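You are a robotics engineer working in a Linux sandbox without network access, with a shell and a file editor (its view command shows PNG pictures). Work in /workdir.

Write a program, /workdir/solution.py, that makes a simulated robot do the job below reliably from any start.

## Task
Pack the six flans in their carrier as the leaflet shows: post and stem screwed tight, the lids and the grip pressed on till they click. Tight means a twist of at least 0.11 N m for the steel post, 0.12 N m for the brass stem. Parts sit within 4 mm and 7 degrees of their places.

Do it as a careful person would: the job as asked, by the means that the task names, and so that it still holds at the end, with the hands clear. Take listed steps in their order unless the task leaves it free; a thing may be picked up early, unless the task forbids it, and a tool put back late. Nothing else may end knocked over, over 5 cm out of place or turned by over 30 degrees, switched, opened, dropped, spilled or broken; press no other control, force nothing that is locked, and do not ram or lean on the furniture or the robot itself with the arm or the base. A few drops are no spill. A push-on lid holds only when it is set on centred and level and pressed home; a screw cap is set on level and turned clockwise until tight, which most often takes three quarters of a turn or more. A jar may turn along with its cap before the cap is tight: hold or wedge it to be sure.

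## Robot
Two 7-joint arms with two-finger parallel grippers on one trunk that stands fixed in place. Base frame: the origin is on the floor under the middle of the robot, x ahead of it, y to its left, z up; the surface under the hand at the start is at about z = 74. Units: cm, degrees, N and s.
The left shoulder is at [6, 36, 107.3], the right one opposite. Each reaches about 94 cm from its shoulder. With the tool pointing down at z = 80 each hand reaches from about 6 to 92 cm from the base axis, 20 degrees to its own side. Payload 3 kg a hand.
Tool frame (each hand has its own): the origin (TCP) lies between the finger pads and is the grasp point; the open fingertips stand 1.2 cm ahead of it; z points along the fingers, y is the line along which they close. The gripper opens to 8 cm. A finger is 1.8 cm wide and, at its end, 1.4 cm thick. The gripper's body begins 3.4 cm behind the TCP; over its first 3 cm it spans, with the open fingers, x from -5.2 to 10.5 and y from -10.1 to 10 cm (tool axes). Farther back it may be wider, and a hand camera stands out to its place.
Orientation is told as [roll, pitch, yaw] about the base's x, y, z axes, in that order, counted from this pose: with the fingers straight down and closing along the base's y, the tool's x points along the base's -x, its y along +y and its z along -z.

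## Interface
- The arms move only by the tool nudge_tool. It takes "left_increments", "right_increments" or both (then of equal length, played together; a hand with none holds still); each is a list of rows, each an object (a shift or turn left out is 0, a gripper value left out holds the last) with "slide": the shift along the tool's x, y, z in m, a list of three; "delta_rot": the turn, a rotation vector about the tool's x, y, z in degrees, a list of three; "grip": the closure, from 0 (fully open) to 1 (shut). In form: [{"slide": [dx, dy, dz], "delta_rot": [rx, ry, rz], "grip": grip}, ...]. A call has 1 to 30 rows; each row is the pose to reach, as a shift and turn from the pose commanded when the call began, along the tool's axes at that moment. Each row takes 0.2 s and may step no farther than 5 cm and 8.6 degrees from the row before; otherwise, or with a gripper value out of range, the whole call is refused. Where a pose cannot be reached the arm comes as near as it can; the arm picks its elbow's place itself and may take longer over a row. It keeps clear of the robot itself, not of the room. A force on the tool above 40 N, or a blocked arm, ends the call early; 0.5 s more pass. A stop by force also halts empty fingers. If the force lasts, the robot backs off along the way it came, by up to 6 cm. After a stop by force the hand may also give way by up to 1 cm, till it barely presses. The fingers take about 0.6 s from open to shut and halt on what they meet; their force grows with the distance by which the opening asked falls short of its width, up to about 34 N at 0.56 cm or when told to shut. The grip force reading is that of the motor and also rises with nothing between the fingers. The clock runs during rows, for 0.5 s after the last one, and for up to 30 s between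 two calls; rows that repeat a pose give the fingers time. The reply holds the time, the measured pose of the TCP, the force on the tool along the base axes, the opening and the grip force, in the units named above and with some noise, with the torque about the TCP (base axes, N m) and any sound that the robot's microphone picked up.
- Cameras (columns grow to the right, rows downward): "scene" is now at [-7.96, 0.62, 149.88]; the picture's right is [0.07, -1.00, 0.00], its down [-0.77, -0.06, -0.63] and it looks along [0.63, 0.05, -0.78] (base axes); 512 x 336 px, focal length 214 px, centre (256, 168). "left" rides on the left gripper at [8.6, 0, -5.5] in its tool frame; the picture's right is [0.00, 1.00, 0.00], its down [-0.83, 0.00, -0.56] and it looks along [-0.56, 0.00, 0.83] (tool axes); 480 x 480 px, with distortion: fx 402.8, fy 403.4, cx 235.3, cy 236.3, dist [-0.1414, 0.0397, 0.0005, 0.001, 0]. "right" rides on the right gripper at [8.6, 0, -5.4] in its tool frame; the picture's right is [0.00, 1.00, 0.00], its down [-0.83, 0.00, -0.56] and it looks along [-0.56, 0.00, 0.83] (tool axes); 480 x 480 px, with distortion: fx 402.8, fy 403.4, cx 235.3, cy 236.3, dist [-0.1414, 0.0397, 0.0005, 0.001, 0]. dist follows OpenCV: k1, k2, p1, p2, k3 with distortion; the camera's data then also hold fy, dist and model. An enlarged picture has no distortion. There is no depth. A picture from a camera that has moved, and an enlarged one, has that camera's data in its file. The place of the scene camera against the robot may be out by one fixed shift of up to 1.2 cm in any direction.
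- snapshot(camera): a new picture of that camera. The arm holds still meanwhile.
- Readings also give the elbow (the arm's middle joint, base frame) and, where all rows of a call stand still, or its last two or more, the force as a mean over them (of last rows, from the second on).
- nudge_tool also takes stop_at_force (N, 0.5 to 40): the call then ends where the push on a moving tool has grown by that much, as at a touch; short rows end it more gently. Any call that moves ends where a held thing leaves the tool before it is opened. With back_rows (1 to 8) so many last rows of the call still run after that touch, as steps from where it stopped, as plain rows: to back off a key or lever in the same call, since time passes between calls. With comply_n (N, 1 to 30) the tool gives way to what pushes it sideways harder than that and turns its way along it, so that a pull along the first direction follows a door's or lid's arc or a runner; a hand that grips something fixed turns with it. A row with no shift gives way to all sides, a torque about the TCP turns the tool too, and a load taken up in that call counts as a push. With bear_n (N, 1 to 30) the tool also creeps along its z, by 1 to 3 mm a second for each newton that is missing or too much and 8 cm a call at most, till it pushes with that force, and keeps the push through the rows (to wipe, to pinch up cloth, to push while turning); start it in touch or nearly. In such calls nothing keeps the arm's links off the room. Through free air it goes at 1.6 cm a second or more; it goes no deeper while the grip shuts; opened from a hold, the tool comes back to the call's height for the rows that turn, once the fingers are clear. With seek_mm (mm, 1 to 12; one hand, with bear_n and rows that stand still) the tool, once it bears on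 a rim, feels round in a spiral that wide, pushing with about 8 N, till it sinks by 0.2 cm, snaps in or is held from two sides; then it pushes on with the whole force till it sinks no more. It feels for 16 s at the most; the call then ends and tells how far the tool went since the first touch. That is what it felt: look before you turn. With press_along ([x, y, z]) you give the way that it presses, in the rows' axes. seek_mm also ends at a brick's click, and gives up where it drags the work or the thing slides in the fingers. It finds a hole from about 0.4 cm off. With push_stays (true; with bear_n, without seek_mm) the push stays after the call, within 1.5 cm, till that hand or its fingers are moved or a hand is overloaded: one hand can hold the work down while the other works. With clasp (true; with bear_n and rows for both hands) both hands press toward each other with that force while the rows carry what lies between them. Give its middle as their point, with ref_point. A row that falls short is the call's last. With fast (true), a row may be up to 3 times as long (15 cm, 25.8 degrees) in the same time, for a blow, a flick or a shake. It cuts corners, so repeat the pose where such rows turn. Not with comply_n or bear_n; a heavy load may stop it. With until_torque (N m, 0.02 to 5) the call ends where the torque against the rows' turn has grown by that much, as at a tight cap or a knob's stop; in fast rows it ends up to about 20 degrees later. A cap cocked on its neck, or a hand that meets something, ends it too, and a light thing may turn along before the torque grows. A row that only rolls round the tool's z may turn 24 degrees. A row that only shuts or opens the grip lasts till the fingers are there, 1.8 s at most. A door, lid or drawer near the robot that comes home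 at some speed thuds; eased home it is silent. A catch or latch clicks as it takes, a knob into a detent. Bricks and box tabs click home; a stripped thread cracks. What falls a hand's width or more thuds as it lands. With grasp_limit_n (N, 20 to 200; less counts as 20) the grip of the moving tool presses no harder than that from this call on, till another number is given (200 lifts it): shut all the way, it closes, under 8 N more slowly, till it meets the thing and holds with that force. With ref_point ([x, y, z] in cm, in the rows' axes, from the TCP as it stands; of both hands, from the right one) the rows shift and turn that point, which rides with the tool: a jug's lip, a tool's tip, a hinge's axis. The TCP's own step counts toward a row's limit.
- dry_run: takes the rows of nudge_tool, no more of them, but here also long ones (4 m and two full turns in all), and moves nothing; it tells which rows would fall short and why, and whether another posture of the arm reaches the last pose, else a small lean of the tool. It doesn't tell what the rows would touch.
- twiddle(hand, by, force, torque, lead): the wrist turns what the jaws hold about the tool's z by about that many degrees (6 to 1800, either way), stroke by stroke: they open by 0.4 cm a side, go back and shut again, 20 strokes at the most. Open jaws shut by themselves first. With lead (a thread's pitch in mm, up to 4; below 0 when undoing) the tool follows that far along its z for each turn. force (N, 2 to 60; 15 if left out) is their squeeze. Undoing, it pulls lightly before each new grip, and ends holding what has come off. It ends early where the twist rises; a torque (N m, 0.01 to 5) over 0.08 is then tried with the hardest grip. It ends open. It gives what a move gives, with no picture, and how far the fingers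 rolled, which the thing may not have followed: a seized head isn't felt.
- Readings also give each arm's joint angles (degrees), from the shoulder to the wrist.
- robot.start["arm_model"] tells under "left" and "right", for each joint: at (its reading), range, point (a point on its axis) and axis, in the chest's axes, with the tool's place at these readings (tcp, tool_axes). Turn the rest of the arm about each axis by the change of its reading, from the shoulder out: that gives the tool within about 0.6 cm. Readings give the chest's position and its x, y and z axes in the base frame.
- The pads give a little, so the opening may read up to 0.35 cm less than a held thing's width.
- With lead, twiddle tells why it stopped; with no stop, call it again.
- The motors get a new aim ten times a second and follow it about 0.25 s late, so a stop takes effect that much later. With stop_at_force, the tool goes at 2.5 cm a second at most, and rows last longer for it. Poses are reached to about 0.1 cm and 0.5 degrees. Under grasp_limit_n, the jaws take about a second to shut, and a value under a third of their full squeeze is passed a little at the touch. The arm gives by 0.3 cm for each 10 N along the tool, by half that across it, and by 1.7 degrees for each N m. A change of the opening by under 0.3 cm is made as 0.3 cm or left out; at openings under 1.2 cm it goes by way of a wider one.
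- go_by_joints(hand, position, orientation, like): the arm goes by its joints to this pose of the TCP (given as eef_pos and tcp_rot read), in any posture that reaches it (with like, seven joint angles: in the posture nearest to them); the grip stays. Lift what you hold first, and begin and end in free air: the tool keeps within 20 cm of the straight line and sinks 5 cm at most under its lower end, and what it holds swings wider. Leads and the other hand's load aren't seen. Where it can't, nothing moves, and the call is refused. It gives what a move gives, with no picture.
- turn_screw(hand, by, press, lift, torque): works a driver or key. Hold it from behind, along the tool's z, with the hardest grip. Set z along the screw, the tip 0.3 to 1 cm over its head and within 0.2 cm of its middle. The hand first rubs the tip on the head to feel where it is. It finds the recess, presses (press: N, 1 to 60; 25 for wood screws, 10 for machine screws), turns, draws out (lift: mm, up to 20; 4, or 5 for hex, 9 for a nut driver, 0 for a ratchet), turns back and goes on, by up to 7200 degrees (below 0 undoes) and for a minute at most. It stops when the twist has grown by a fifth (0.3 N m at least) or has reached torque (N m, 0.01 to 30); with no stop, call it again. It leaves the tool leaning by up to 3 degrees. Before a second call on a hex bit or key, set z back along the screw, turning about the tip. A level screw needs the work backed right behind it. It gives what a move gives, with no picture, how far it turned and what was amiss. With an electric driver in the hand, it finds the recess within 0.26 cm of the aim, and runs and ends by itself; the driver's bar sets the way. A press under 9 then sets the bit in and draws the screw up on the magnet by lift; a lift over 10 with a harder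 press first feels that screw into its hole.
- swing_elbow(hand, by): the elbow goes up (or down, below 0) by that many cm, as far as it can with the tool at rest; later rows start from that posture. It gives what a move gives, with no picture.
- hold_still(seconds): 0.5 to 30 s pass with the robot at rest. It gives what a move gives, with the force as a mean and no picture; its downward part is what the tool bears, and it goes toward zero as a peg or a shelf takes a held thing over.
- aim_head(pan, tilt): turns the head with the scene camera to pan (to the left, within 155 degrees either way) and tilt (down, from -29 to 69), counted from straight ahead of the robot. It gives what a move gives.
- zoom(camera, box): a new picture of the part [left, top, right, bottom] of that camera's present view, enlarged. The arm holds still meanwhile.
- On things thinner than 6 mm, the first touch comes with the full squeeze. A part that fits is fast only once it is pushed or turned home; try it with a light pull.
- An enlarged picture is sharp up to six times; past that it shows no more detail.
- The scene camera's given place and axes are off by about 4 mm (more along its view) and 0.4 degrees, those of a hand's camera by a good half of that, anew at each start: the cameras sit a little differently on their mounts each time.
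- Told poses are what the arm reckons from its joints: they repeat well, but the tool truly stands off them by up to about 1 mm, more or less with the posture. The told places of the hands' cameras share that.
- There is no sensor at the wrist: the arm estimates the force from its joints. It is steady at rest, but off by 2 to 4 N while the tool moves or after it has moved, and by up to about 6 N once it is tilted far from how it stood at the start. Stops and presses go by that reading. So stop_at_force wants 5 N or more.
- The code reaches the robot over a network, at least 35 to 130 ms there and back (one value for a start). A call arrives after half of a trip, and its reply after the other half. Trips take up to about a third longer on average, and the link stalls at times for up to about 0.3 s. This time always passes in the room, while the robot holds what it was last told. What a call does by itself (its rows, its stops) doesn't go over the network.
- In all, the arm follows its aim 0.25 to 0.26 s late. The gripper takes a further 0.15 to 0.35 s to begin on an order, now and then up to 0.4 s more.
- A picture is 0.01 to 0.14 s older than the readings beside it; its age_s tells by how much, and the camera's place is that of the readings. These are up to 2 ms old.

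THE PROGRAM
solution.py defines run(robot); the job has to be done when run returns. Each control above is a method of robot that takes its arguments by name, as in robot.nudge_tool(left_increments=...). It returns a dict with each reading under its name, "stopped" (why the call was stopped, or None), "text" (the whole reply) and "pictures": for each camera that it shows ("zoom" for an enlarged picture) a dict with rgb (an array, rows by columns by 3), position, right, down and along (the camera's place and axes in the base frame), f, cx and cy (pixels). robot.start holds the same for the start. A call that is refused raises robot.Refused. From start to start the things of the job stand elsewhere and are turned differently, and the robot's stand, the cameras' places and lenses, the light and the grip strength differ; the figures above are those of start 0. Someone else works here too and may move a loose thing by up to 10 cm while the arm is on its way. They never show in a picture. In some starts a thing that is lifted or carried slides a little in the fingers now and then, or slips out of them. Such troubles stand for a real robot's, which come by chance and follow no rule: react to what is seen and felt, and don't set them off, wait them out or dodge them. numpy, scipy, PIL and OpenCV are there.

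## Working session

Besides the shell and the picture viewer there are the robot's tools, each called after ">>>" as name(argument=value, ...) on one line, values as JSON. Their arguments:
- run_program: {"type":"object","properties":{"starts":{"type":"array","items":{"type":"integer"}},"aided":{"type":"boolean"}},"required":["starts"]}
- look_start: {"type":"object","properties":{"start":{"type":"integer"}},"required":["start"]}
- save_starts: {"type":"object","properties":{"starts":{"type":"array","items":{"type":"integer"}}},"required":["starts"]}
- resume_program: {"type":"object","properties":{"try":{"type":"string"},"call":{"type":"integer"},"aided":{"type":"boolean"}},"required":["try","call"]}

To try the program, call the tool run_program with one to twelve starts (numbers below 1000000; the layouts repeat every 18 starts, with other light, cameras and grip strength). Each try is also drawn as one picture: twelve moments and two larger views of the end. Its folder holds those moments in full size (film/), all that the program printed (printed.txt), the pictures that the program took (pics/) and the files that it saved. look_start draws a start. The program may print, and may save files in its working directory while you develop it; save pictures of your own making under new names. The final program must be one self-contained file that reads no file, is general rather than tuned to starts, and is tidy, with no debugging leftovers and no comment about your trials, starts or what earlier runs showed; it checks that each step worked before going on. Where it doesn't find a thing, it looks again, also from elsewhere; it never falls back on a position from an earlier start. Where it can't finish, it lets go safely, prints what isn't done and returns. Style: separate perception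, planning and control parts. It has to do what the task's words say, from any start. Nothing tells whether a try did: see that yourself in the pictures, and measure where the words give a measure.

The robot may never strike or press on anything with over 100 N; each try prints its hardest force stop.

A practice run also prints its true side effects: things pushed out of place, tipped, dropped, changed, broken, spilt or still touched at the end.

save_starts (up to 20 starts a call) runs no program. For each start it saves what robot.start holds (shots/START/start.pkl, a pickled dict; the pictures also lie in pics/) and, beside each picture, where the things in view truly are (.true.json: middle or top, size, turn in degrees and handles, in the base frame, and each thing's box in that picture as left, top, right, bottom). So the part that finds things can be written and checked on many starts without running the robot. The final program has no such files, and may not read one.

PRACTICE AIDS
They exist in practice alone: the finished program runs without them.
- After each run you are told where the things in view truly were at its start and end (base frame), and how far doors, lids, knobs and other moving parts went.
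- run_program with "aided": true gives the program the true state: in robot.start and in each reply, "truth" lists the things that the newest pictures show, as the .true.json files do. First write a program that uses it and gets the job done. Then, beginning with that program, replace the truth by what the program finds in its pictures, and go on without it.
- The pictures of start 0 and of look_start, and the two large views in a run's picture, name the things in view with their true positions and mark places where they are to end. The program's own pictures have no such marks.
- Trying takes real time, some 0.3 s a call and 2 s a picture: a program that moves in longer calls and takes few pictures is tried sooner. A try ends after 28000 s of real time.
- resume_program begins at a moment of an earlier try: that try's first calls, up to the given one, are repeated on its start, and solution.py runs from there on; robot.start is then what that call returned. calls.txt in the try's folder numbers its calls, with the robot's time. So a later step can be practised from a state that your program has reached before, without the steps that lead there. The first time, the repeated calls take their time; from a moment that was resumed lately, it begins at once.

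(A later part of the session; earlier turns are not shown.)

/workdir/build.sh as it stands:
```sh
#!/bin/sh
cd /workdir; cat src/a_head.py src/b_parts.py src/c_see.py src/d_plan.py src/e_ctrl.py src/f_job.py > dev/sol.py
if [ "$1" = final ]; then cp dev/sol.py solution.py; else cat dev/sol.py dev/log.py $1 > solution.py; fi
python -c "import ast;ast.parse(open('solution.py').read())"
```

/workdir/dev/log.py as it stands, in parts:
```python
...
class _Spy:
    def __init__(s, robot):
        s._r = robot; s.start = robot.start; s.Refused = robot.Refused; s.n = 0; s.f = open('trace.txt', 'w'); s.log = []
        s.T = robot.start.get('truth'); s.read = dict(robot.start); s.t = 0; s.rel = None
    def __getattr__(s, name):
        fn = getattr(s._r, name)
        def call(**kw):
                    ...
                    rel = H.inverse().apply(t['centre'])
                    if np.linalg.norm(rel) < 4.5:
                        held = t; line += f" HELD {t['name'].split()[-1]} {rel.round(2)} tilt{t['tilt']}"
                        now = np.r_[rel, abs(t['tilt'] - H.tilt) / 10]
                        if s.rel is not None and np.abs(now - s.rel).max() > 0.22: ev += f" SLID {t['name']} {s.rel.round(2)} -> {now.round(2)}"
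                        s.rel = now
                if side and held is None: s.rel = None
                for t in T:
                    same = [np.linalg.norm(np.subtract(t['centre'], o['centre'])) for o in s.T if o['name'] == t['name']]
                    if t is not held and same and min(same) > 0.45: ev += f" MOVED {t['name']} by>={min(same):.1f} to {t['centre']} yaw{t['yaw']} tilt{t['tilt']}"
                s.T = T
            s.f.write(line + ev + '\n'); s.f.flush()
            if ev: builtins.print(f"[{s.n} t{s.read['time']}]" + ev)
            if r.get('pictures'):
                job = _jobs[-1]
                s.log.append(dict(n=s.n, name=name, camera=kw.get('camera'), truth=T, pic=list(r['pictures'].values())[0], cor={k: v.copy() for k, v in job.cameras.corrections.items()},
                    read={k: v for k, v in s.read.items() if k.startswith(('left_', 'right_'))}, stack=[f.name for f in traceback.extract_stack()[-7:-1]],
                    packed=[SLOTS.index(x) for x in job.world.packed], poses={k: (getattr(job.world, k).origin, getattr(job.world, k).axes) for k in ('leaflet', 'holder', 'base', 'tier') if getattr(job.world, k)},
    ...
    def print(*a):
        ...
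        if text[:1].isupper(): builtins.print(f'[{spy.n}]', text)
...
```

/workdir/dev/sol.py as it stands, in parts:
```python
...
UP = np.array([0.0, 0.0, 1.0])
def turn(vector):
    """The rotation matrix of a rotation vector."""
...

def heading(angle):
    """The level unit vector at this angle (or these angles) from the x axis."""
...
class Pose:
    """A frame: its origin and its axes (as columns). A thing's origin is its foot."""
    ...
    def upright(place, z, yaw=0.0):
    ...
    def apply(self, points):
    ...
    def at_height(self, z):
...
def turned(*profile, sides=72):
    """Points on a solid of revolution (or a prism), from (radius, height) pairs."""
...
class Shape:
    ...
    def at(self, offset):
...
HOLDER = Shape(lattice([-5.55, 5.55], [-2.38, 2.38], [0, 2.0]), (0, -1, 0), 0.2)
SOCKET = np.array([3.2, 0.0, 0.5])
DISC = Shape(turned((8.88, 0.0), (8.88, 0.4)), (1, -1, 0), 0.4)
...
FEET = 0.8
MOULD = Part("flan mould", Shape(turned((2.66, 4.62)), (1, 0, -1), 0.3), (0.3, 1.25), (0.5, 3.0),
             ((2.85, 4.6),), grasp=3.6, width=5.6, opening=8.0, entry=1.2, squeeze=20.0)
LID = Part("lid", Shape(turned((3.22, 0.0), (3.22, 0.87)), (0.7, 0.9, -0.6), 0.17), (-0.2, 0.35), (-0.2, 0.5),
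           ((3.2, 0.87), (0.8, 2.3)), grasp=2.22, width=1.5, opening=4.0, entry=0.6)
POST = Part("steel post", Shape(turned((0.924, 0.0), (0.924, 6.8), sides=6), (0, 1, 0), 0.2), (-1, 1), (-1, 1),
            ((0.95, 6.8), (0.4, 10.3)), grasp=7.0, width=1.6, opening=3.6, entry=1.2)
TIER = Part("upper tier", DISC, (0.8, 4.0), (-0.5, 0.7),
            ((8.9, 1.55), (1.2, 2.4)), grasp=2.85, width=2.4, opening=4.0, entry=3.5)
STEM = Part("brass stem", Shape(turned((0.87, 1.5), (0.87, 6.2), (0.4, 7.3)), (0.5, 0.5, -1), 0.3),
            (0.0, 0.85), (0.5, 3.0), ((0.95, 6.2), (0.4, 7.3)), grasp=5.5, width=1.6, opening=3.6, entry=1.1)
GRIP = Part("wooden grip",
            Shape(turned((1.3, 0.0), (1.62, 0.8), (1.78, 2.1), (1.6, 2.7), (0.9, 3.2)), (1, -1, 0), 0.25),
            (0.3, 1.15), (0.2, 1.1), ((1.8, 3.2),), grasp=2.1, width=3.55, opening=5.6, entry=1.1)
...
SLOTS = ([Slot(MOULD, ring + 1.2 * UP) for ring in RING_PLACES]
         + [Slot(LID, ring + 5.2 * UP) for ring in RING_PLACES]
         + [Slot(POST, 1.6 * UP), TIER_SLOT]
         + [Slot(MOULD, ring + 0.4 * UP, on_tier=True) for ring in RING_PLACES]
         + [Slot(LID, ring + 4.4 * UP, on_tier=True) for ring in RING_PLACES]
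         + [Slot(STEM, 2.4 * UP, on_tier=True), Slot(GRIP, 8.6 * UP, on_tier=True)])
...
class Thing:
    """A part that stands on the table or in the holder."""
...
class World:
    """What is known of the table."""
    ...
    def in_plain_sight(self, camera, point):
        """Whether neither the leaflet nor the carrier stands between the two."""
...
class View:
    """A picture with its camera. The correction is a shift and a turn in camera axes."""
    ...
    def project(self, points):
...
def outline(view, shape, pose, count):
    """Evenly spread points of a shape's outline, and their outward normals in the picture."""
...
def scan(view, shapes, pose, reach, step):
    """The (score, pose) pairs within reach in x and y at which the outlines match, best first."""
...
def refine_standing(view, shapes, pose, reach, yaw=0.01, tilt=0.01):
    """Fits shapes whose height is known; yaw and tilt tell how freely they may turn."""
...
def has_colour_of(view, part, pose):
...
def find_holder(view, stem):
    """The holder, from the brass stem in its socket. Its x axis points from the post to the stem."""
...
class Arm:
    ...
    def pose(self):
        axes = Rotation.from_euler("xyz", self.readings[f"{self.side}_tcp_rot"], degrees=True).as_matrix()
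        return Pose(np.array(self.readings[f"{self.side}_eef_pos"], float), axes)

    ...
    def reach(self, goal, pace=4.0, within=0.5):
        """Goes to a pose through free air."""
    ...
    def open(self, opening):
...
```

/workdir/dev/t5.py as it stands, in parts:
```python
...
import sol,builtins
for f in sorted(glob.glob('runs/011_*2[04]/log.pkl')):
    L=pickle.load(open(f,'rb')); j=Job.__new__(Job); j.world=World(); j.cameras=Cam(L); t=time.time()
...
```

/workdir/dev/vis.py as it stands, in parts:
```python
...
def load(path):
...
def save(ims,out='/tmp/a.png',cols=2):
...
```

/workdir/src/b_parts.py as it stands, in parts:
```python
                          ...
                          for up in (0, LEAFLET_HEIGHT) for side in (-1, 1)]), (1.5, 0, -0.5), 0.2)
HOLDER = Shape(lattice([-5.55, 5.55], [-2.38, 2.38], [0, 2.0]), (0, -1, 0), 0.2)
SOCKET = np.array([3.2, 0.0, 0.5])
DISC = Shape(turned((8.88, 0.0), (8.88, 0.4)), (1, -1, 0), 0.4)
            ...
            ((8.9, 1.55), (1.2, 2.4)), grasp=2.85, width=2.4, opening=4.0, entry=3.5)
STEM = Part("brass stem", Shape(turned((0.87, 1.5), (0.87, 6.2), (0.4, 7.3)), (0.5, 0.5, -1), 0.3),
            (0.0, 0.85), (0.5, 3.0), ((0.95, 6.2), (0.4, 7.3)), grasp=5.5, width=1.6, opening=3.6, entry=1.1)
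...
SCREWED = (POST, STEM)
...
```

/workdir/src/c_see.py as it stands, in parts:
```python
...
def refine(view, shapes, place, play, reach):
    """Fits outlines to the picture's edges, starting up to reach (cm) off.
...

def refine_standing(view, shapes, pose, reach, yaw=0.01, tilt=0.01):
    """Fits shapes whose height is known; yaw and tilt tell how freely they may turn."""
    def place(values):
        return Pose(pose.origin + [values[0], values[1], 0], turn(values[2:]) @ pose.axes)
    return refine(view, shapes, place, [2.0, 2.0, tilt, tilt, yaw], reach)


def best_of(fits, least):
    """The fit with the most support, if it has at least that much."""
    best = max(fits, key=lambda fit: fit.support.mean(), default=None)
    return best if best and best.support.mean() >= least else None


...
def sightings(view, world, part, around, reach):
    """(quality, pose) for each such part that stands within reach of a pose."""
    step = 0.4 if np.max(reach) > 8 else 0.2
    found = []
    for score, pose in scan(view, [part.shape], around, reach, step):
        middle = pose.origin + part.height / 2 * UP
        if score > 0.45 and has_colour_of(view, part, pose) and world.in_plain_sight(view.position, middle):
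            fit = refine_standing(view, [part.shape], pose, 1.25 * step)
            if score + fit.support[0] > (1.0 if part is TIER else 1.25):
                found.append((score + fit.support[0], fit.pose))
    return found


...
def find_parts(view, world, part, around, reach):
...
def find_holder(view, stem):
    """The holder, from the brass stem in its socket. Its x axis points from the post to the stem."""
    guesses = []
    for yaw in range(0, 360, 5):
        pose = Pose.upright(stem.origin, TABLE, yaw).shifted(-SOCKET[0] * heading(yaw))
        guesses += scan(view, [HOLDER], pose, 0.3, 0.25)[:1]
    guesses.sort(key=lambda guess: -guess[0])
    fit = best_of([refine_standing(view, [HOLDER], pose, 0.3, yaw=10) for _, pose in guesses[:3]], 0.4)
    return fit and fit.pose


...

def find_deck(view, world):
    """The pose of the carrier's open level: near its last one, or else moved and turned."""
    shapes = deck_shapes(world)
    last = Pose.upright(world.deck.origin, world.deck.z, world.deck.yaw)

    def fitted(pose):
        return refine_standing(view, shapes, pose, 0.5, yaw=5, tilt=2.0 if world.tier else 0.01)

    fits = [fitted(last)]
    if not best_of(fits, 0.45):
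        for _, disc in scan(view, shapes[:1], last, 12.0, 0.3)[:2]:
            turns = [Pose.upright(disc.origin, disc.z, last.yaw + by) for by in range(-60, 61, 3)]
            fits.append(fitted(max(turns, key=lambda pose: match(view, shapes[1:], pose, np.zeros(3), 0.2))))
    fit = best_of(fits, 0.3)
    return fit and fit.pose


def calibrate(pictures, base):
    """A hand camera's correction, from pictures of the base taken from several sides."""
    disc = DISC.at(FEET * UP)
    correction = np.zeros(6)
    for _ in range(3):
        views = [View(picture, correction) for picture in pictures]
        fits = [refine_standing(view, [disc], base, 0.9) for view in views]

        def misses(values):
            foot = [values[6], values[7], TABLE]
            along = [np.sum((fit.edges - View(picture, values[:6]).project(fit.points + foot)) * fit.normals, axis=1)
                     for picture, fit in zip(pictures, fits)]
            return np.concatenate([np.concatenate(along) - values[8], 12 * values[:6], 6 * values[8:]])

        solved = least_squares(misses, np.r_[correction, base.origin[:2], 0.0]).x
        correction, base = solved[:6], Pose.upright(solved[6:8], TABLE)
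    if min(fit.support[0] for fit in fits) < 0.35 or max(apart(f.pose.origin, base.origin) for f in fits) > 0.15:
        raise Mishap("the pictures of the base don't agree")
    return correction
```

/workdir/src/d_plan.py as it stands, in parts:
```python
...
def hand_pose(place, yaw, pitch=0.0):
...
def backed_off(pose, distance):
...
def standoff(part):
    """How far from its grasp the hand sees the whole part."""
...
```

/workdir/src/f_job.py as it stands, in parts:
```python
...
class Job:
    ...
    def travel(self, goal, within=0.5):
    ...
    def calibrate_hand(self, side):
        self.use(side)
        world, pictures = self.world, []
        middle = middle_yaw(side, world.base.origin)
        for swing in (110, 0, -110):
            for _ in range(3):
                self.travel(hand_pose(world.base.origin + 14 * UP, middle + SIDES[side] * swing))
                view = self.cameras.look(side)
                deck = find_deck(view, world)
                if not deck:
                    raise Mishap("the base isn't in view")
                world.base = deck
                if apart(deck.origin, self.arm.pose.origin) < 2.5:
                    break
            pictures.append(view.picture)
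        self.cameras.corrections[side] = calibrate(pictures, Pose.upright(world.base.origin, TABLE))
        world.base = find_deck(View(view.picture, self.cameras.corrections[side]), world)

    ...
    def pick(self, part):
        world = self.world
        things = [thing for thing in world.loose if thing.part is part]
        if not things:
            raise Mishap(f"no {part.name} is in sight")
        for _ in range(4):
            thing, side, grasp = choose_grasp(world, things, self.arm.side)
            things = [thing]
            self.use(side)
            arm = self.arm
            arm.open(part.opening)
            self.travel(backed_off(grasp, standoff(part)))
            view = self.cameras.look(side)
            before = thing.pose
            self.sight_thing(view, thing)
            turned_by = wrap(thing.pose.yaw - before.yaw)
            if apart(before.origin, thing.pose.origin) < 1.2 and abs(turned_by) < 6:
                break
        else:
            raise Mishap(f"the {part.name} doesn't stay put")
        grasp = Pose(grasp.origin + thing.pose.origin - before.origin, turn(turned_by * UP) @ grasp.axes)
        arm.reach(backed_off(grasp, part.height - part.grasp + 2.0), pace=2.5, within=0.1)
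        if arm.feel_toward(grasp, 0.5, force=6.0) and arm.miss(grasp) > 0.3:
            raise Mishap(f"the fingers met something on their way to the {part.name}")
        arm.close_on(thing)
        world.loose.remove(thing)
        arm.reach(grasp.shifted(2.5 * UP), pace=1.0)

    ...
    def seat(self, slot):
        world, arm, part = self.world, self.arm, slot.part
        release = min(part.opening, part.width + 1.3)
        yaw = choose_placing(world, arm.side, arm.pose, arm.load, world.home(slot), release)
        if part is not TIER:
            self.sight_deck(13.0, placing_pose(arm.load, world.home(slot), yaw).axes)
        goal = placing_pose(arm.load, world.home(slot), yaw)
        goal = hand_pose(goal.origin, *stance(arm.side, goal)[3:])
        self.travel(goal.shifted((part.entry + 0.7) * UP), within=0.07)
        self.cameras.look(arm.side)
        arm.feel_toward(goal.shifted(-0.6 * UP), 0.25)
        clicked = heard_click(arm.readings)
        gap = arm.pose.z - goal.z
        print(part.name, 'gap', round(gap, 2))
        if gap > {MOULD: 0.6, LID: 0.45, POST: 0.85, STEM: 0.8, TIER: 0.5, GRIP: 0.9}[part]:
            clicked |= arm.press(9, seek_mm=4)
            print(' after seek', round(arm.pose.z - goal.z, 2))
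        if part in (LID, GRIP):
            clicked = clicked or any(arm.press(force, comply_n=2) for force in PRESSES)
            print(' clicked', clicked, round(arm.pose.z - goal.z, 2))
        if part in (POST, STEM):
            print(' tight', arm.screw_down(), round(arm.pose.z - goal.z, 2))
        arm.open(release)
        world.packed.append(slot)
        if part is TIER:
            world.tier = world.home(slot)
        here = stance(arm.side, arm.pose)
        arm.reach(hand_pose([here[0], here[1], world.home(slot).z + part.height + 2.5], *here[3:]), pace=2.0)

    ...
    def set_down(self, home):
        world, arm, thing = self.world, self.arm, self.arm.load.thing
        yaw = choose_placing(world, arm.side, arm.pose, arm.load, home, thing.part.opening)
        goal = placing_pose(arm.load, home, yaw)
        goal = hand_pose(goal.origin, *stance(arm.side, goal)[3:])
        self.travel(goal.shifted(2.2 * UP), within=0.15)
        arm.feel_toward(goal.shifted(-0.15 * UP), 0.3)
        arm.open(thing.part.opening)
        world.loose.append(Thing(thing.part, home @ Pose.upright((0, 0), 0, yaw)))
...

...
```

```bash
cd /workdir; grep '^##' runs/012_start20/trace.txt | cut -c4- | tr '\n' ';' | sed 's/; verify/ V/g' | tr ';' '\n' | cut -c1-150 | grep -v '^[a-z ]* [0-9] [0-9]$'; tail -22 runs/012_start20/trace.txt | cut -c1-330; sed -n '/^97 /,/^106 /p' runs/012_start22/trace.txt | cut -c1-330
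```

```text
scene shift [ 0.1 -1.3  0. ] {'scene': array([0., 0., 0., 0., 0., 0.]), 'left': array([-0.23,  0.02, -0.03,  0.02, -0.05, -0.03]), 'right': array([-0.
flan mould gap 0.01 V [0.88] [0.06 0.01] deck [58.67 -1.34 74.  ] 7.1 0.0
flan mould gap -0.0 V [0.79] [0.03 0.  ] deck [58.74 -1.41 74.  ] 7.4 0.0
flan mould gap -0.02 V [0.79] [-0.    0.01] deck [58.7  -1.34 74.  ] 6.9 0.0
lid gap 0.14
 clicked True -0.01 V [1.] [-0.  0.] deck [58.71 -1.33 74.  ] 6.9 0.0
lid gap 0.13
 clicked True 0.0 V [1.] [0.02 0.02] deck [58.75 -1.35 74.  ] 6.7 0.0
lid gap 0.14
 clicked True -0.0 V [1.] [-0.   -0.07] deck [58.75 -1.34 74.  ] 6.6 0.0
steel post gap 0.51
 tight True 0.01 V [0.7] [-0.    0.02] deck [58.67 -1.34 74.  ] 6.2 0.0
Staging the grip
upper tier gap -0.0 V [0.71] [ 0.05 -0.06] deck [58.63 -1.33 82.4 ] 6.6 0.6
MISHAP the flan mould isn't where it was
flan mould gap -0.22 V [0.54] [0.12 0.02] deck [58.59 -1.4  82.4 ] 6.5 3.2
flan mould gap -0.23 V [0.58] [0.12 0.21] deck [58.62 -1.49 82.4 ] 7.9 4.0
flan mould gap -0.46 V [0.87] [0.06 0.03] deck [58.63 -1.37 82.4 ] 8.6 0.7
lid gap 0.05
 clicked True -0.3 V [1.] [-0.01 -0.  ] deck [58.56 -1.41 82.4 ] 7.1 0.4
lid gap 0.12
 clicked True -0.26 V [0.71] [-0.01  0.01] deck [58.68 -1.46 82.4 ] 8.2 0.4
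lid gap 0.66
 after seek 0.01
 clicked True -0.3 V [1.] [ 0.04 -0.  ] deck [58.67 -1.36 82.4 ] 8.2 0.3
brass stem gap 0.51
 tight True 0.06 V [0.62] [-0.15 -0.18] deck [58.64 -1.36 82.4 ] 8.2 0.9
wooden grip gap 0.92
 after seek 0.12
 clicked True -0.02 V [0.65] [-0.01 -0.05] deck [58.69 -1.35 82.4 ] 8.0 0.8
422 t757.7 n  R 3 p[54.03, -24.1, 78.56] r[-0.1, 0.0, 60.0] F[-0.4, -0.3, -1.0] w3.5 HELD grip [ 0.04 -0.06 -0.46] tilt0
423 t759.5 n  R 6 p[54.05, -24.1, 95.93] r[0.0, 0.0, 60.0] F[-0.6, 1.1, -1.4] w3.5 HELD grip [ 0.03 -0.04 -0.53] tilt0
424 t761.7 n  R 8 p[58.74, -1.4, 95.88] r[0.0, -0.1, 58.1] F[-1.9, -1.6, -1.0] w3.5 HELD grip [ 0.03 -0.05 -0.48] tilt0
425 t761.7 snapshot {'camera': 'right'}
426 t762.6 n  R 1 p[58.74, -1.24, 94.96] r[0.0, -0.1, 58.1] F[-1.7, -1.2, 0.0] w3.5 HELD grip [ 0.01  0.06 -0.46] tilt0
427 t763.4 n  R 1 p[58.72, -1.25, 94.84] r[0.0, -0.1, 58.1] F[-2.0, -0.7, -0.1] w3.5 HELD grip [ 0.03  0.04 -0.54] tilt0
428 t764.1 n  R 1 p[58.84, -1.28, 94.92] r[0.1, 0.3, 57.7] F[-1.0, -1.1, -0.4] w3.5 HELD grip [-0.04  0.02 -0.52] tilt0
429 t764.9 n  R 1 p[58.7, -1.32, 94.96] r[0.1, 0.3, 58.3] F[0.3, 0.4, -0.2] w3.5 HELD grip [ 0.02  0.01 -0.46] tilt0
430 t764.9 snapshot {'camera': 'right'}
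431 t766.8 n {'stop_at_force': 5.0} R 10 p[58.75, -1.28, 94.03] r[-0.2, 0.1, 58.2] F[-0.4, -0.2, -0.1] w3.5 | stopped in row 6 (right hand): the force on the tool changed by as much as was asked; the commanded pose now lies on the row's line, as far along as the tool got HELD grip [-0.04  0.03 -0.53] tilt1
## wooden grip gap 0.92
432 t769.5 n {'bear_n': 9, 'seek_mm': 4} R 6 p[58.77, -1.37, 93.23] r[-0.2, -0.5, 58.3] F[-2.2, -1.5, 1.2] w3.5 | the right tool went since the first touch: [0.03, -0.08, -0.75] | stopped in row 6 (right hand): it sank and bears again, or is held from two sides; the commanded pose is now the measured one HELD grip [-0.01 -0.04 -
##  after seek 0.12
433 t771.2 n {'bear_n': 12, 'comply_n': 2} R 6 p[58.76, -1.38, 93.18] r[-0.4, -0.8, 58.3] F[-1.6, -1.3, 11.9] w3.5 HELD grip [-0.   -0.04 -0.48] tilt1
434 t773.0 n {'bear_n': 17, 'comply_n': 2} R 6 p[58.73, -1.4, 93.09] r[-0.2, -0.9, 58.2] F[-3.7, -1.9, 17.1] w3.5 | heard: snap HELD grip [-0.02  0.03 -0.49] tilt0
##  clicked True -0.02
435 t774.8 n  R 1g p[58.72, -1.42, 93.08] r[-0.2, -0.8, 58.2] F[-1.5, 0.5, -0.6] w4.9
436 t775.8 n  R 2 p[58.61, -1.4, 95.73] r[-0.1, -0.4, 58.2] F[-0.2, 0.0, -1.9] w4.9
437 t776.6 n  R 1 p[58.7, -1.44, 96.8] r[0.2, -0.9, 58.2] F[0.1, -0.8, -0.5] w4.9
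438 t777.3 n  R 1 p[58.71, -1.42, 99.36] r[-0.2, -0.7, 58.2] F[-1.4, 0.1, 0.0] w4.9
439 t777.3 snapshot {'camera': 'right'}
##  verify [0.65] [-0.01 -0.05] deck [58.69 -1.35 82.4 ] 8.0 0.8
97 t129.2 snapshot {'camera': 'right'}
98 t130.4 n  R 2 p[60.61, 9.95, 78.28] r[0.0, -0.1, 90.0] F[0.1, -0.3, 0.6] w3.97
99 t132.2 n {'stop_at_force': 6.0} R 5 p[60.56, 10.0, 76.22] r[0.0, -0.1, 90.1] F[-0.6, -1.3, 0.7] w3.97
100 t133.4 n {'grasp_limit_n': 200.0} R 1g p[60.56, 9.99, 76.22] r[0.0, -0.1, 90.0] F[-0.5, -1.4, 0.6] w1.46 HELD lid [ 0.11 -0.04 -1.02] tilt0
101 t134.7 n  R 3 p[60.63, 9.91, 78.73] r[0.0, -0.1, 90.0] F[-0.5, -1.8, -0.4] w1.46 HELD lid [ 0.09  0.03 -1.13] tilt0
102 t135.9 n  R 3 p[60.59, 9.9, 85.18] r[0.0, -0.1, 90.0] F[-0.2, 0.0, 0.2] w0.0 | stopped in row 3 (right hand): the held thing left the tool; the commanded pose is now the measured one MOVED white flan lid by>=2.5 to [60.6, 10.0, 75.1] yaw107.0 tilt0
## MISHAP the lid slipped out of the fingers
103 t137.1 n  R 1g p[60.59, 9.93, 85.2] r[0.0, -0.1, 90.0] F[-0.2, 0.1, 0.4] w4.01
104 t138.4 n  R 3 p[60.56, 9.94, 90.17] r[0.1, -0.1, 90.0] F[0.6, -0.2, 0.3] w4.01
105 t139.8 n  R 4 p[60.6, 9.83, 103.04] r[0.1, -0.2, 90.0] F[-0.1, 0.4, -0.6] w4.01
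106 t143.7 n  R 16 p[44.9, -51.98, 103.01] r[0.0, 0.0, 0.1] F[0.3, -0.4, 0.8] w4.01
```

View /workdir/runs/012_start20/film.png

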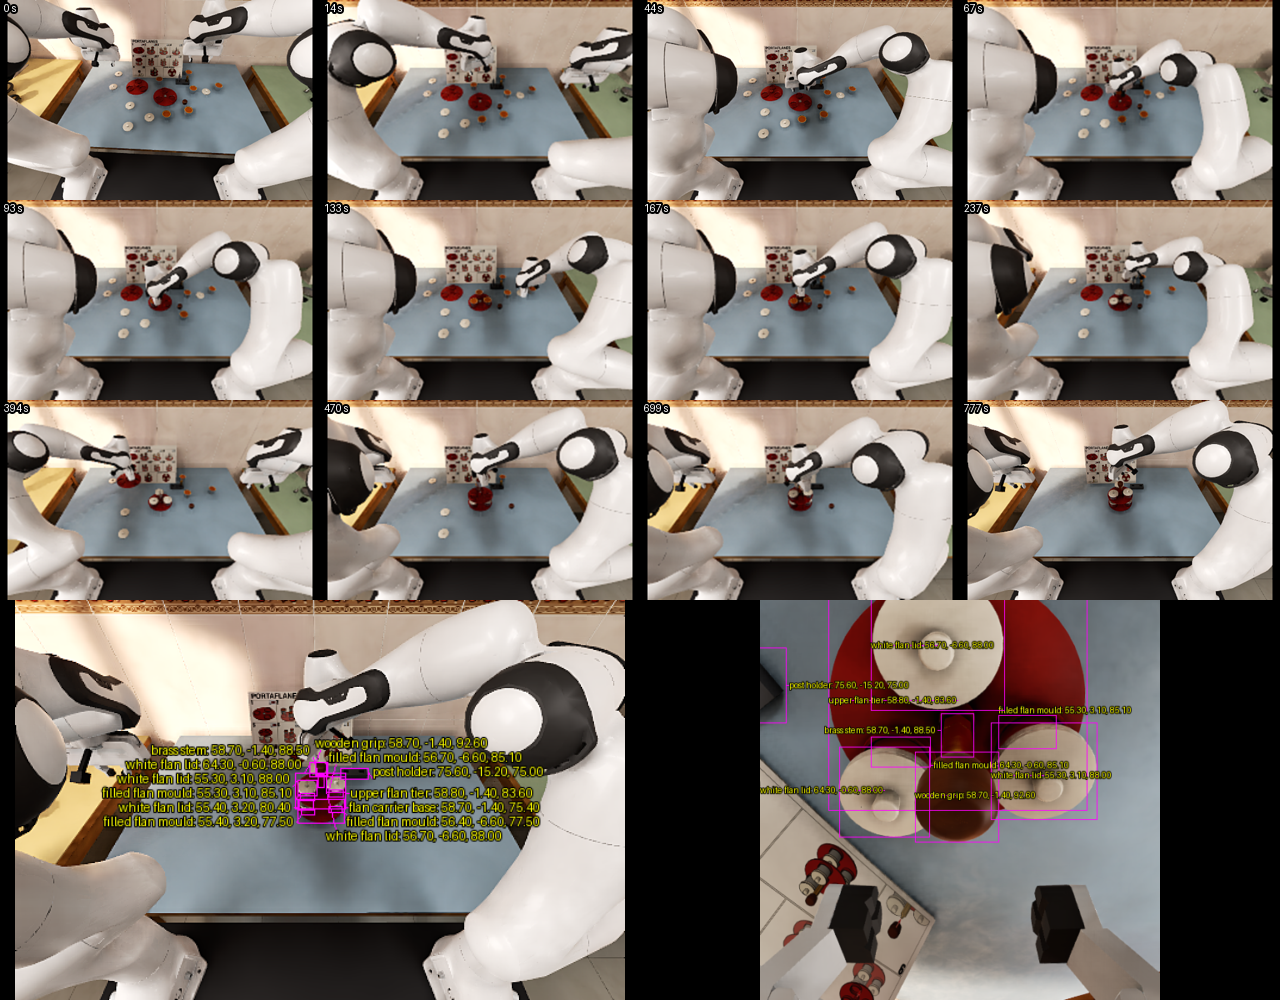

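```bash
cd /workdir && cat > dev/tl.py <<'E'
import sys,glob,pickle,time; sys.path.insert(0,'/workdir/dev')
import sol
from sol import *
import vis
np.set_printoptions(suppress=True,precision=2,linewidth=200)
PARTS={p.name:p for p in (MOULD,LID,POST,TIER,STEM,GRIP)}
def log(run): return pickle.load(open(f'/workdir/runs/{run}/log.pkl','rb'))
def view(e): return View(e['pic'],e['cor'][e['camera']])
def world(e): return World(**{k:Pose(*v) for k,v in e['poses'].items()},loose=[Thing(PARTS[n],Pose(o,a)) for n,o,a in e['loose']],packed=[SLOTS[i] for i in e['packed']])
def hand(e,side=None):
    side=side or e['side']; r=e['read']; return Pose(np.array(r[side+'_eef_pos']),Rotation.from_euler('xyz',r[side+'_tcp_rot'],degrees=True).as_matrix())
def draw(v,items=(),text='',k=1):
    im=cv2.resize(np.array(v.picture['rgb']),None,fx=k,fy=k,interpolation=cv2.INTER_CUBIC)
    for shape,pose in items:
        for q in (v.project(pose.apply(outline(v,shape,pose,50)[0]))+.5)*k: cv2.circle(im,(int(q[0]),int(q[1])),1,(0,255,0),-1)
    cv2.putText(im,str(text),(3,14),0,0.5,(255,255,0)); return im
E
python - <<'E'
exec(open('/workdir/dev/tl.py').read())
L=log('012_start21'); ims=[]
es=[e for e in L if e['camera']=='left']; w=world(es[-1])
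for e in es:
    v=view(e); f=refine_standing(v,[DISC.at(FEET*UP)],Pose.upright(w.base.origin,74),0.9); print(f.support,f.pose.origin,w.base.origin,hand(e).origin); ims.append(draw(v,[(DISC.at(FEET*UP),f.pose)]))
L=log('012_start22')
for e in [e for e in L if e['n'] in (198,211)]:
    v=view(e); w=world(e); r=scan(v,[STEM.shape],w.holder@Pose(SOCKET),4,0.2); f=refine_standing(v,[STEM.shape],r[0][1],0.25); print(r[0][0],f.support,f.pose.origin,has_colour_of(v,STEM,f.pose),w.in_plain_sight(v.position,f.pose.origin+3*UP)); h=find_holder(v,f.pose); print(h and h.origin)
    ims.append(draw(v,[(STEM.shape,f.pose),(HOLDER,h or w.holder)]))
vis.save(ims[:4],cols=4)
E
```

```text
[0.17] [54.69 -4.76 74.  ] [54.71 -4.72 74.  ] [55.17 -5.45 87.93]
[0.22] [54.85 -5.21 74.  ] [54.71 -4.72 74.  ] [54.31 -5.08 88.  ]
[0.2] [54.43 -5.19 74.  ] [54.71 -4.72 74.  ] [54.77 -4.67 88.01]
0.89380866 [0.57] [ 80.51 -21.73  74.5 ] True True
None
0.9258292 [0.65] [ 80.51 -21.7   74.5 ] True True
None
```

View /tmp/a.png

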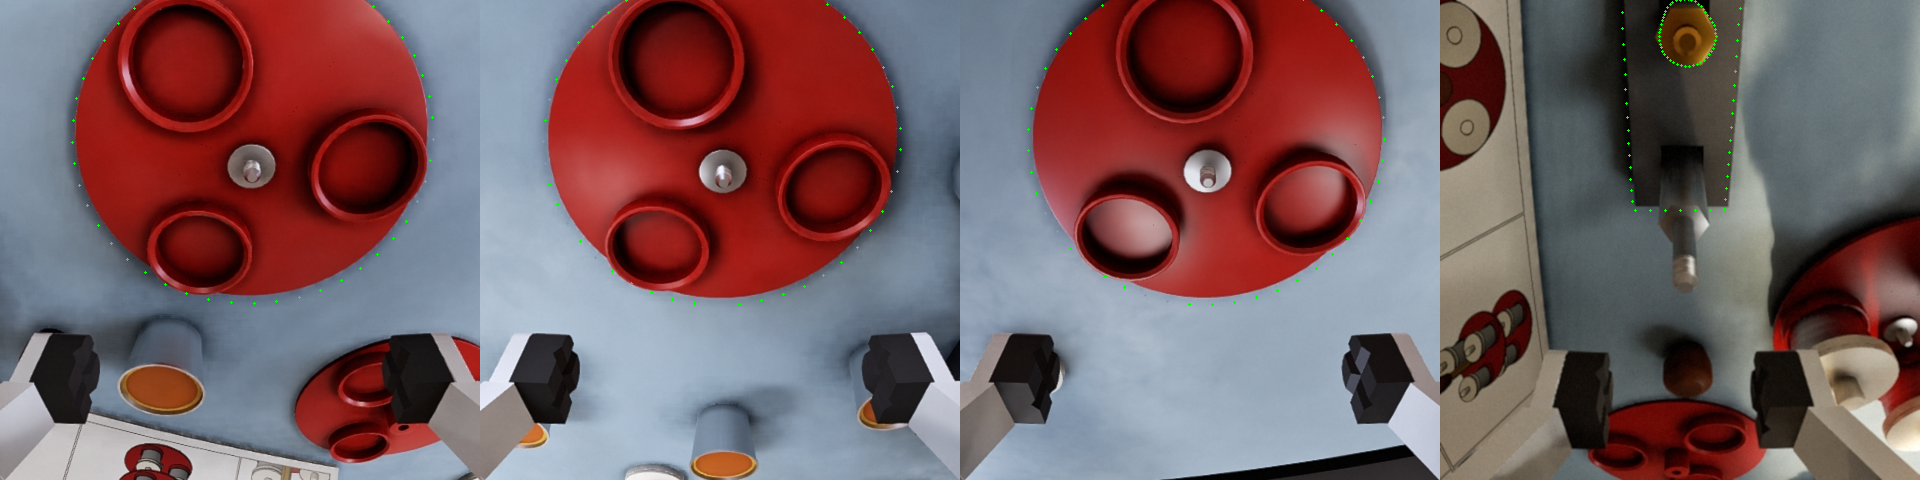

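```bash
cd /workdir && python - <<'E'
def sub(p,*pairs):
    s=open(p).read()
    for a,b in pairs:
        assert s.count(a)==1,(p,a,s.count(a))
        s=s.replace(a,b)
    open(p,'w').write(s)
open('dev/ed.py','w').write('''def sub(p,*pairs):
    p='/workdir/'+p; s=open(p).read()
    for a,b in pairs:
        assert s.count(a)==1,(p,a,s.count(a))
        s=s.replace(a,b)
    open(p,'w').write(s)
def between(p,a,b,new):
    p='/workdir/'+p; s=open(p).read(); i=s.index(a); j=s.index(b,i+1) if b else len(s)
    open(p,'w').write(s[:i]+new+s[j:])
''')
exec(open('dev/ed.py').read())
between('src/c_see.py','def refine_standing','def best_of','''def refine_standing(view, shapes, pose, reach, rise=0.001, tilt=0.01, yaw=0.01):
    """Fits shapes that stand on something; rise, tilt and yaw tell how free these are."""
    def place(values):
        return Pose(pose.origin + values[:3], turn(values[3:]) @ pose.axes)
    return refine(view, shapes, place, [2.0, 2.0, rise, tilt, tilt, yaw], reach)


''')
sub('src/c_see.py',('def find_deck(view, world):','def find_deck(view, world, rise=0.001):'),('0.5, yaw=5, tilt=2.0','0.5, rise, yaw=5, tilt=2.0'),
 ('''    fit = best_of(fits, 0.3)
    return fit and fit.pose
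''','''    fit = best_of(fits, 0.3)
    return fit and fit.pose.at_height(last.z)
'''),('[disc], base, 0.9)','[disc], base, 0.9, rise=0.5)'),
 ('''    guesses = []
    for yaw in range(0, 360, 5):''','''    shapes, guesses = [HOLDER, STEM.shape.at(SOCKET)], []
    for yaw in range(0, 360, 4):'''),('scan(view, [HOLDER], pose, 0.3, 0.25)','scan(view, shapes, pose, 0.3, 0.15)'),('refine_standing(view, [HOLDER], pose, 0.3, yaw=10)','refine_standing(view, shapes, pose, 0.3, yaw=10)'))
sub('src/b_parts.py',('(0, -1, 0), 0.2)\nSOCKET','(2, -1, -2), 0.35)\nSOCKET'),('turned((0.87, 1.5), (0.87, 6.2), (0.4, 7.3))','turned((0.924, 1.5), (0.924, 6.2), sides=6)'))
sub('src/f_job.py',('''                deck = find_deck(view, world)
                if not deck:
                    raise''','''                deck = find_deck(view, world, rise=0.5)
                if not deck:
                    raise'''),
('''            self.travel(backed_off(grasp, standoff(part)))
            view''','''            if part in SCREWED:
                self.travel(hand_pose(world.holder.apply([0, -1.5, 14.0]), world.holder.yaw + 90))
            else:
                self.travel(backed_off(grasp, standoff(part)))
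            view'''),
('''        arm.reach(backed_off(grasp, part.height''','''        if part in SCREWED:
            self.travel(backed_off(grasp, standoff(part)))
        arm.reach(backed_off(grasp, part.height'''),('within=0.1)','within=0.15)'),('within=0.07','within=0.13'))
sub('dev/log.py',("for o in s.T if o['name'] == t['name']]","for o in s.H if o['name'] == t['name']]\n                    if not same or min(same) > 0.05: s.H.append(t)"),("s.rel = None\n    def","s.rel = None; s.H = list(s.T or [])\n    def"),("min(same) > 0.45:","0.7 < min(same) < 12 and (side or 0) and 'lid' not in t['name'] or t is not held and same and 0.7 < min(same) < 12 and side:"))
E
./build.sh; python - <<'E'
exec(open('/workdir/dev/tl.py').read())
L=log('012_start21')
es=[e for e in L if e['camera']=='left']; w=world(es[-1])
print(calibrate([e['pic'] for e in es],Pose.upright(w.base.origin,74)))
data=pickle.load(open('/tmp/data.pkl','rb'))
for e in data:
    if e['tag'] in('post','stem'):
        v=View(e['pic'],np.zeros(6)); v.position,v.axes=e['cam']; yaw=e['thing']['yaw']; c=e['c']+heading(yaw)*(3.2 if e['tag']=='post' else -3.2)
        w=World(leaflet=Pose.upright((100,0),74)); s=sightings(v,w,STEM,Pose.upright(c+.5,74,yaw+3)@Pose(SOCKET),4); h=find_holder(v,s[0][1]); print(s[0][0],(h.origin-c)[:2],h.yaw-yaw, refine_standing(v,[HOLDER,STEM.shape.at(SOCKET)],h,.1).support)
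L=log('012_start22')
for e in [e for e in L if e['n'] in (198,211)]:
    v=view(e); w=world(e); s=find_parts(v,w,STEM,w.holder@Pose(SOCKET),4); h=find_holder(v,s[0]); print(h.origin,h.yaw,refine_standing(v,[HOLDER,STEM.shape.at(SOCKET)],h,.1).support)
E
```

```text
[-0.22  0.25 -0.53 -0.08 -0.04  0.01]
1.3029767394065856 [ 0.05 -0.08] -0.17411075099178674 [0.9  0.41]
1.4539539059003195 [0.04 0.05] -0.23084694869022826 [0.88 0.48]
1.438171068827311 [0.01 0.11] -0.026803309854415147 [0.85 0.39]
1.4658728440602622 [-0.04  0.16] -0.28677159131090946 [0.87 0.47]
1.4734228054682412 [ 0.14 -0.11] 0.15808186952796177 [0.76 0.57]
1.4981225252151489 [-0.01  0.  ] 0.0161323217799918 [0.78 0.51]
[ 83.71 -21.25  74.  ] -171.7549217848595 [0.18 0.85]
[ 83.73 -21.28  74.  ] -172.43650044550083 [0.13 0.88]
```

```bash
cd /workdir && python - <<'E'
exec(open('/workdir/dev/tl.py').read())
data=pickle.load(open('/tmp/data.pkl','rb')); ims=[]
for e in data:
    if e['tag'] in('stem',):
        v=View(e['pic'],np.zeros(6)); v.position,v.axes=e['cam']; yaw=e['thing']['yaw']; c=e['c']+heading(yaw)*(3.2 if e['tag']=='post' else -3.2)
        w=World(leaflet=Pose.upright((100,0),74)); s=sightings(v,w,STEM,Pose.upright(c+.5,74,yaw+3)@Pose(SOCKET),4); h=find_holder(v,s[0][1])
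        im=draw(v,[(HOLDER,h),(STEM.shape.at(SOCKET),h),(POST.shape.at(SOCKET*[-1,1,1]),h)],k=2); u=v.project(h.origin+4*UP)*2
        ims.append(cv2.getRectSubPix(im,(500,460),tuple(map(float,u))))
vis.save(ims,cols=3)
E
```

```text
(no output)
```

View /tmp/a.png

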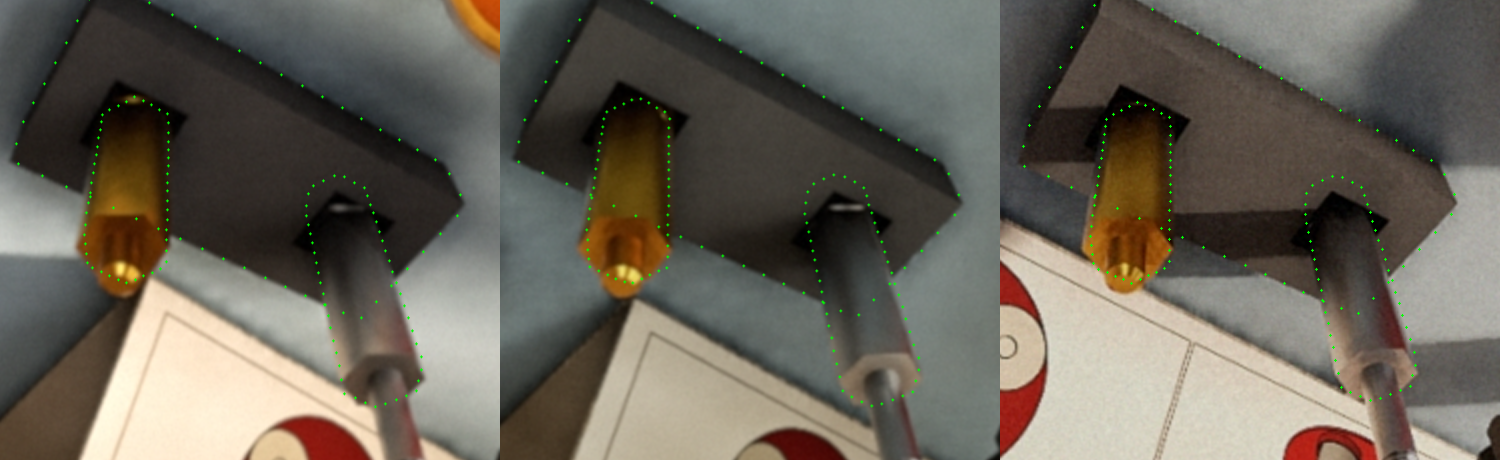

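```bash
cd /workdir && python - <<'E'
exec(open('dev/ed.py').read())
sub('src/c_see.py',('(1.0 if part is TIER else 1.25)','(1.0 if part in (TIER, STEM) else 1.25)'),('''for _, pose in guesses[:3]], 0.4)
    return fit and fit.pose''','''for _, pose in guesses[:4]], 0.4)
    return fit.pose if fit and fit.support[0] > 0.45 else None'''))
E
./build.sh; sed -i "s/runs\/011_\*2\[04\]/runs\/011_*/" dev/t5.py; python dev/t5.py | grep -v '°'
```

```text
runs/011_start20/log.pkl [1, 6, 6, 1, 3] [81.   7.4 74. ] [ 0.1 -1.2  0. ] 3.2
runs/011_start21/log.pkl [1, 6, 6, 1, 3] [83. -3. 74.] [-0.5  0.2  0. ] 3.2
runs/011_start22/log.pkl [1, 6, 6, 1, 3] [89. -5. 74.] [-0.7 -1.   0. ] 3.6
runs/011_start24/log.pkl [1, 6, 6, 1, 2] [81.4 -9.5 74. ] [0.9 0.9 0. ] 3.5
runs/011_start25/log.pkl [1, 6, 6, 1, 2] [81.9  0.3 74. ] [ 1.  -0.3  0. ] 3.5
 1.4 
runs/011_start26/log.pkl [1, 6, 6, 1, 1] [82.5  1.9 74. ] [-0.7  0.2  0. ] 3.5
runs/011_start27/log.pkl [1, 6, 6, 1, 3] [88.5  9.4 74. ] [-0.2 -0.8  0. ] 3.6
runs/011_start28/log.pkl [1, 6, 6, 1, 2] [83.2  0.6 74. ] [-0.6  0.4  0. ] 3.4
   off flan mould [ 59.2 -36.2  74. ] 1.0
   off flan mould [ 64.3 -25.9  74. ] 0.9
   off flan mould [ 63.7 -46.2  74. ] 1.3
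   off lid [87.2 31.9 74. ] 0.9
   off wooden grip [ 68.2 -16.5  74. ] 0.7
   off brass stem [ 77.5 -19.9  74.5] 0.8
   off steel post [ 76.8 -13.5  74.5] 0.8
runs/011_start29/log.pkl [1, 6, 7, 1, 4] [87.  -6.9 74. ] [0.3 1.2 0. ] 3.4
runs/011_start30/log.pkl [1, 6, 6, 1, 2] [81.6 -2.  74. ] [0.7 0.1 0. ] 3.4
runs/011_start31/log.pkl [1, 6, 6, 1, 2] [82.8 -1.7 74. ] [ 0.1 -0.9  0. ] 3.4
runs/011_start32/log.pkl [1, 6, 6, 1, 4] [ 88.5 -12.3  74. ] [-0.1  0.   0. ] 3.3
```

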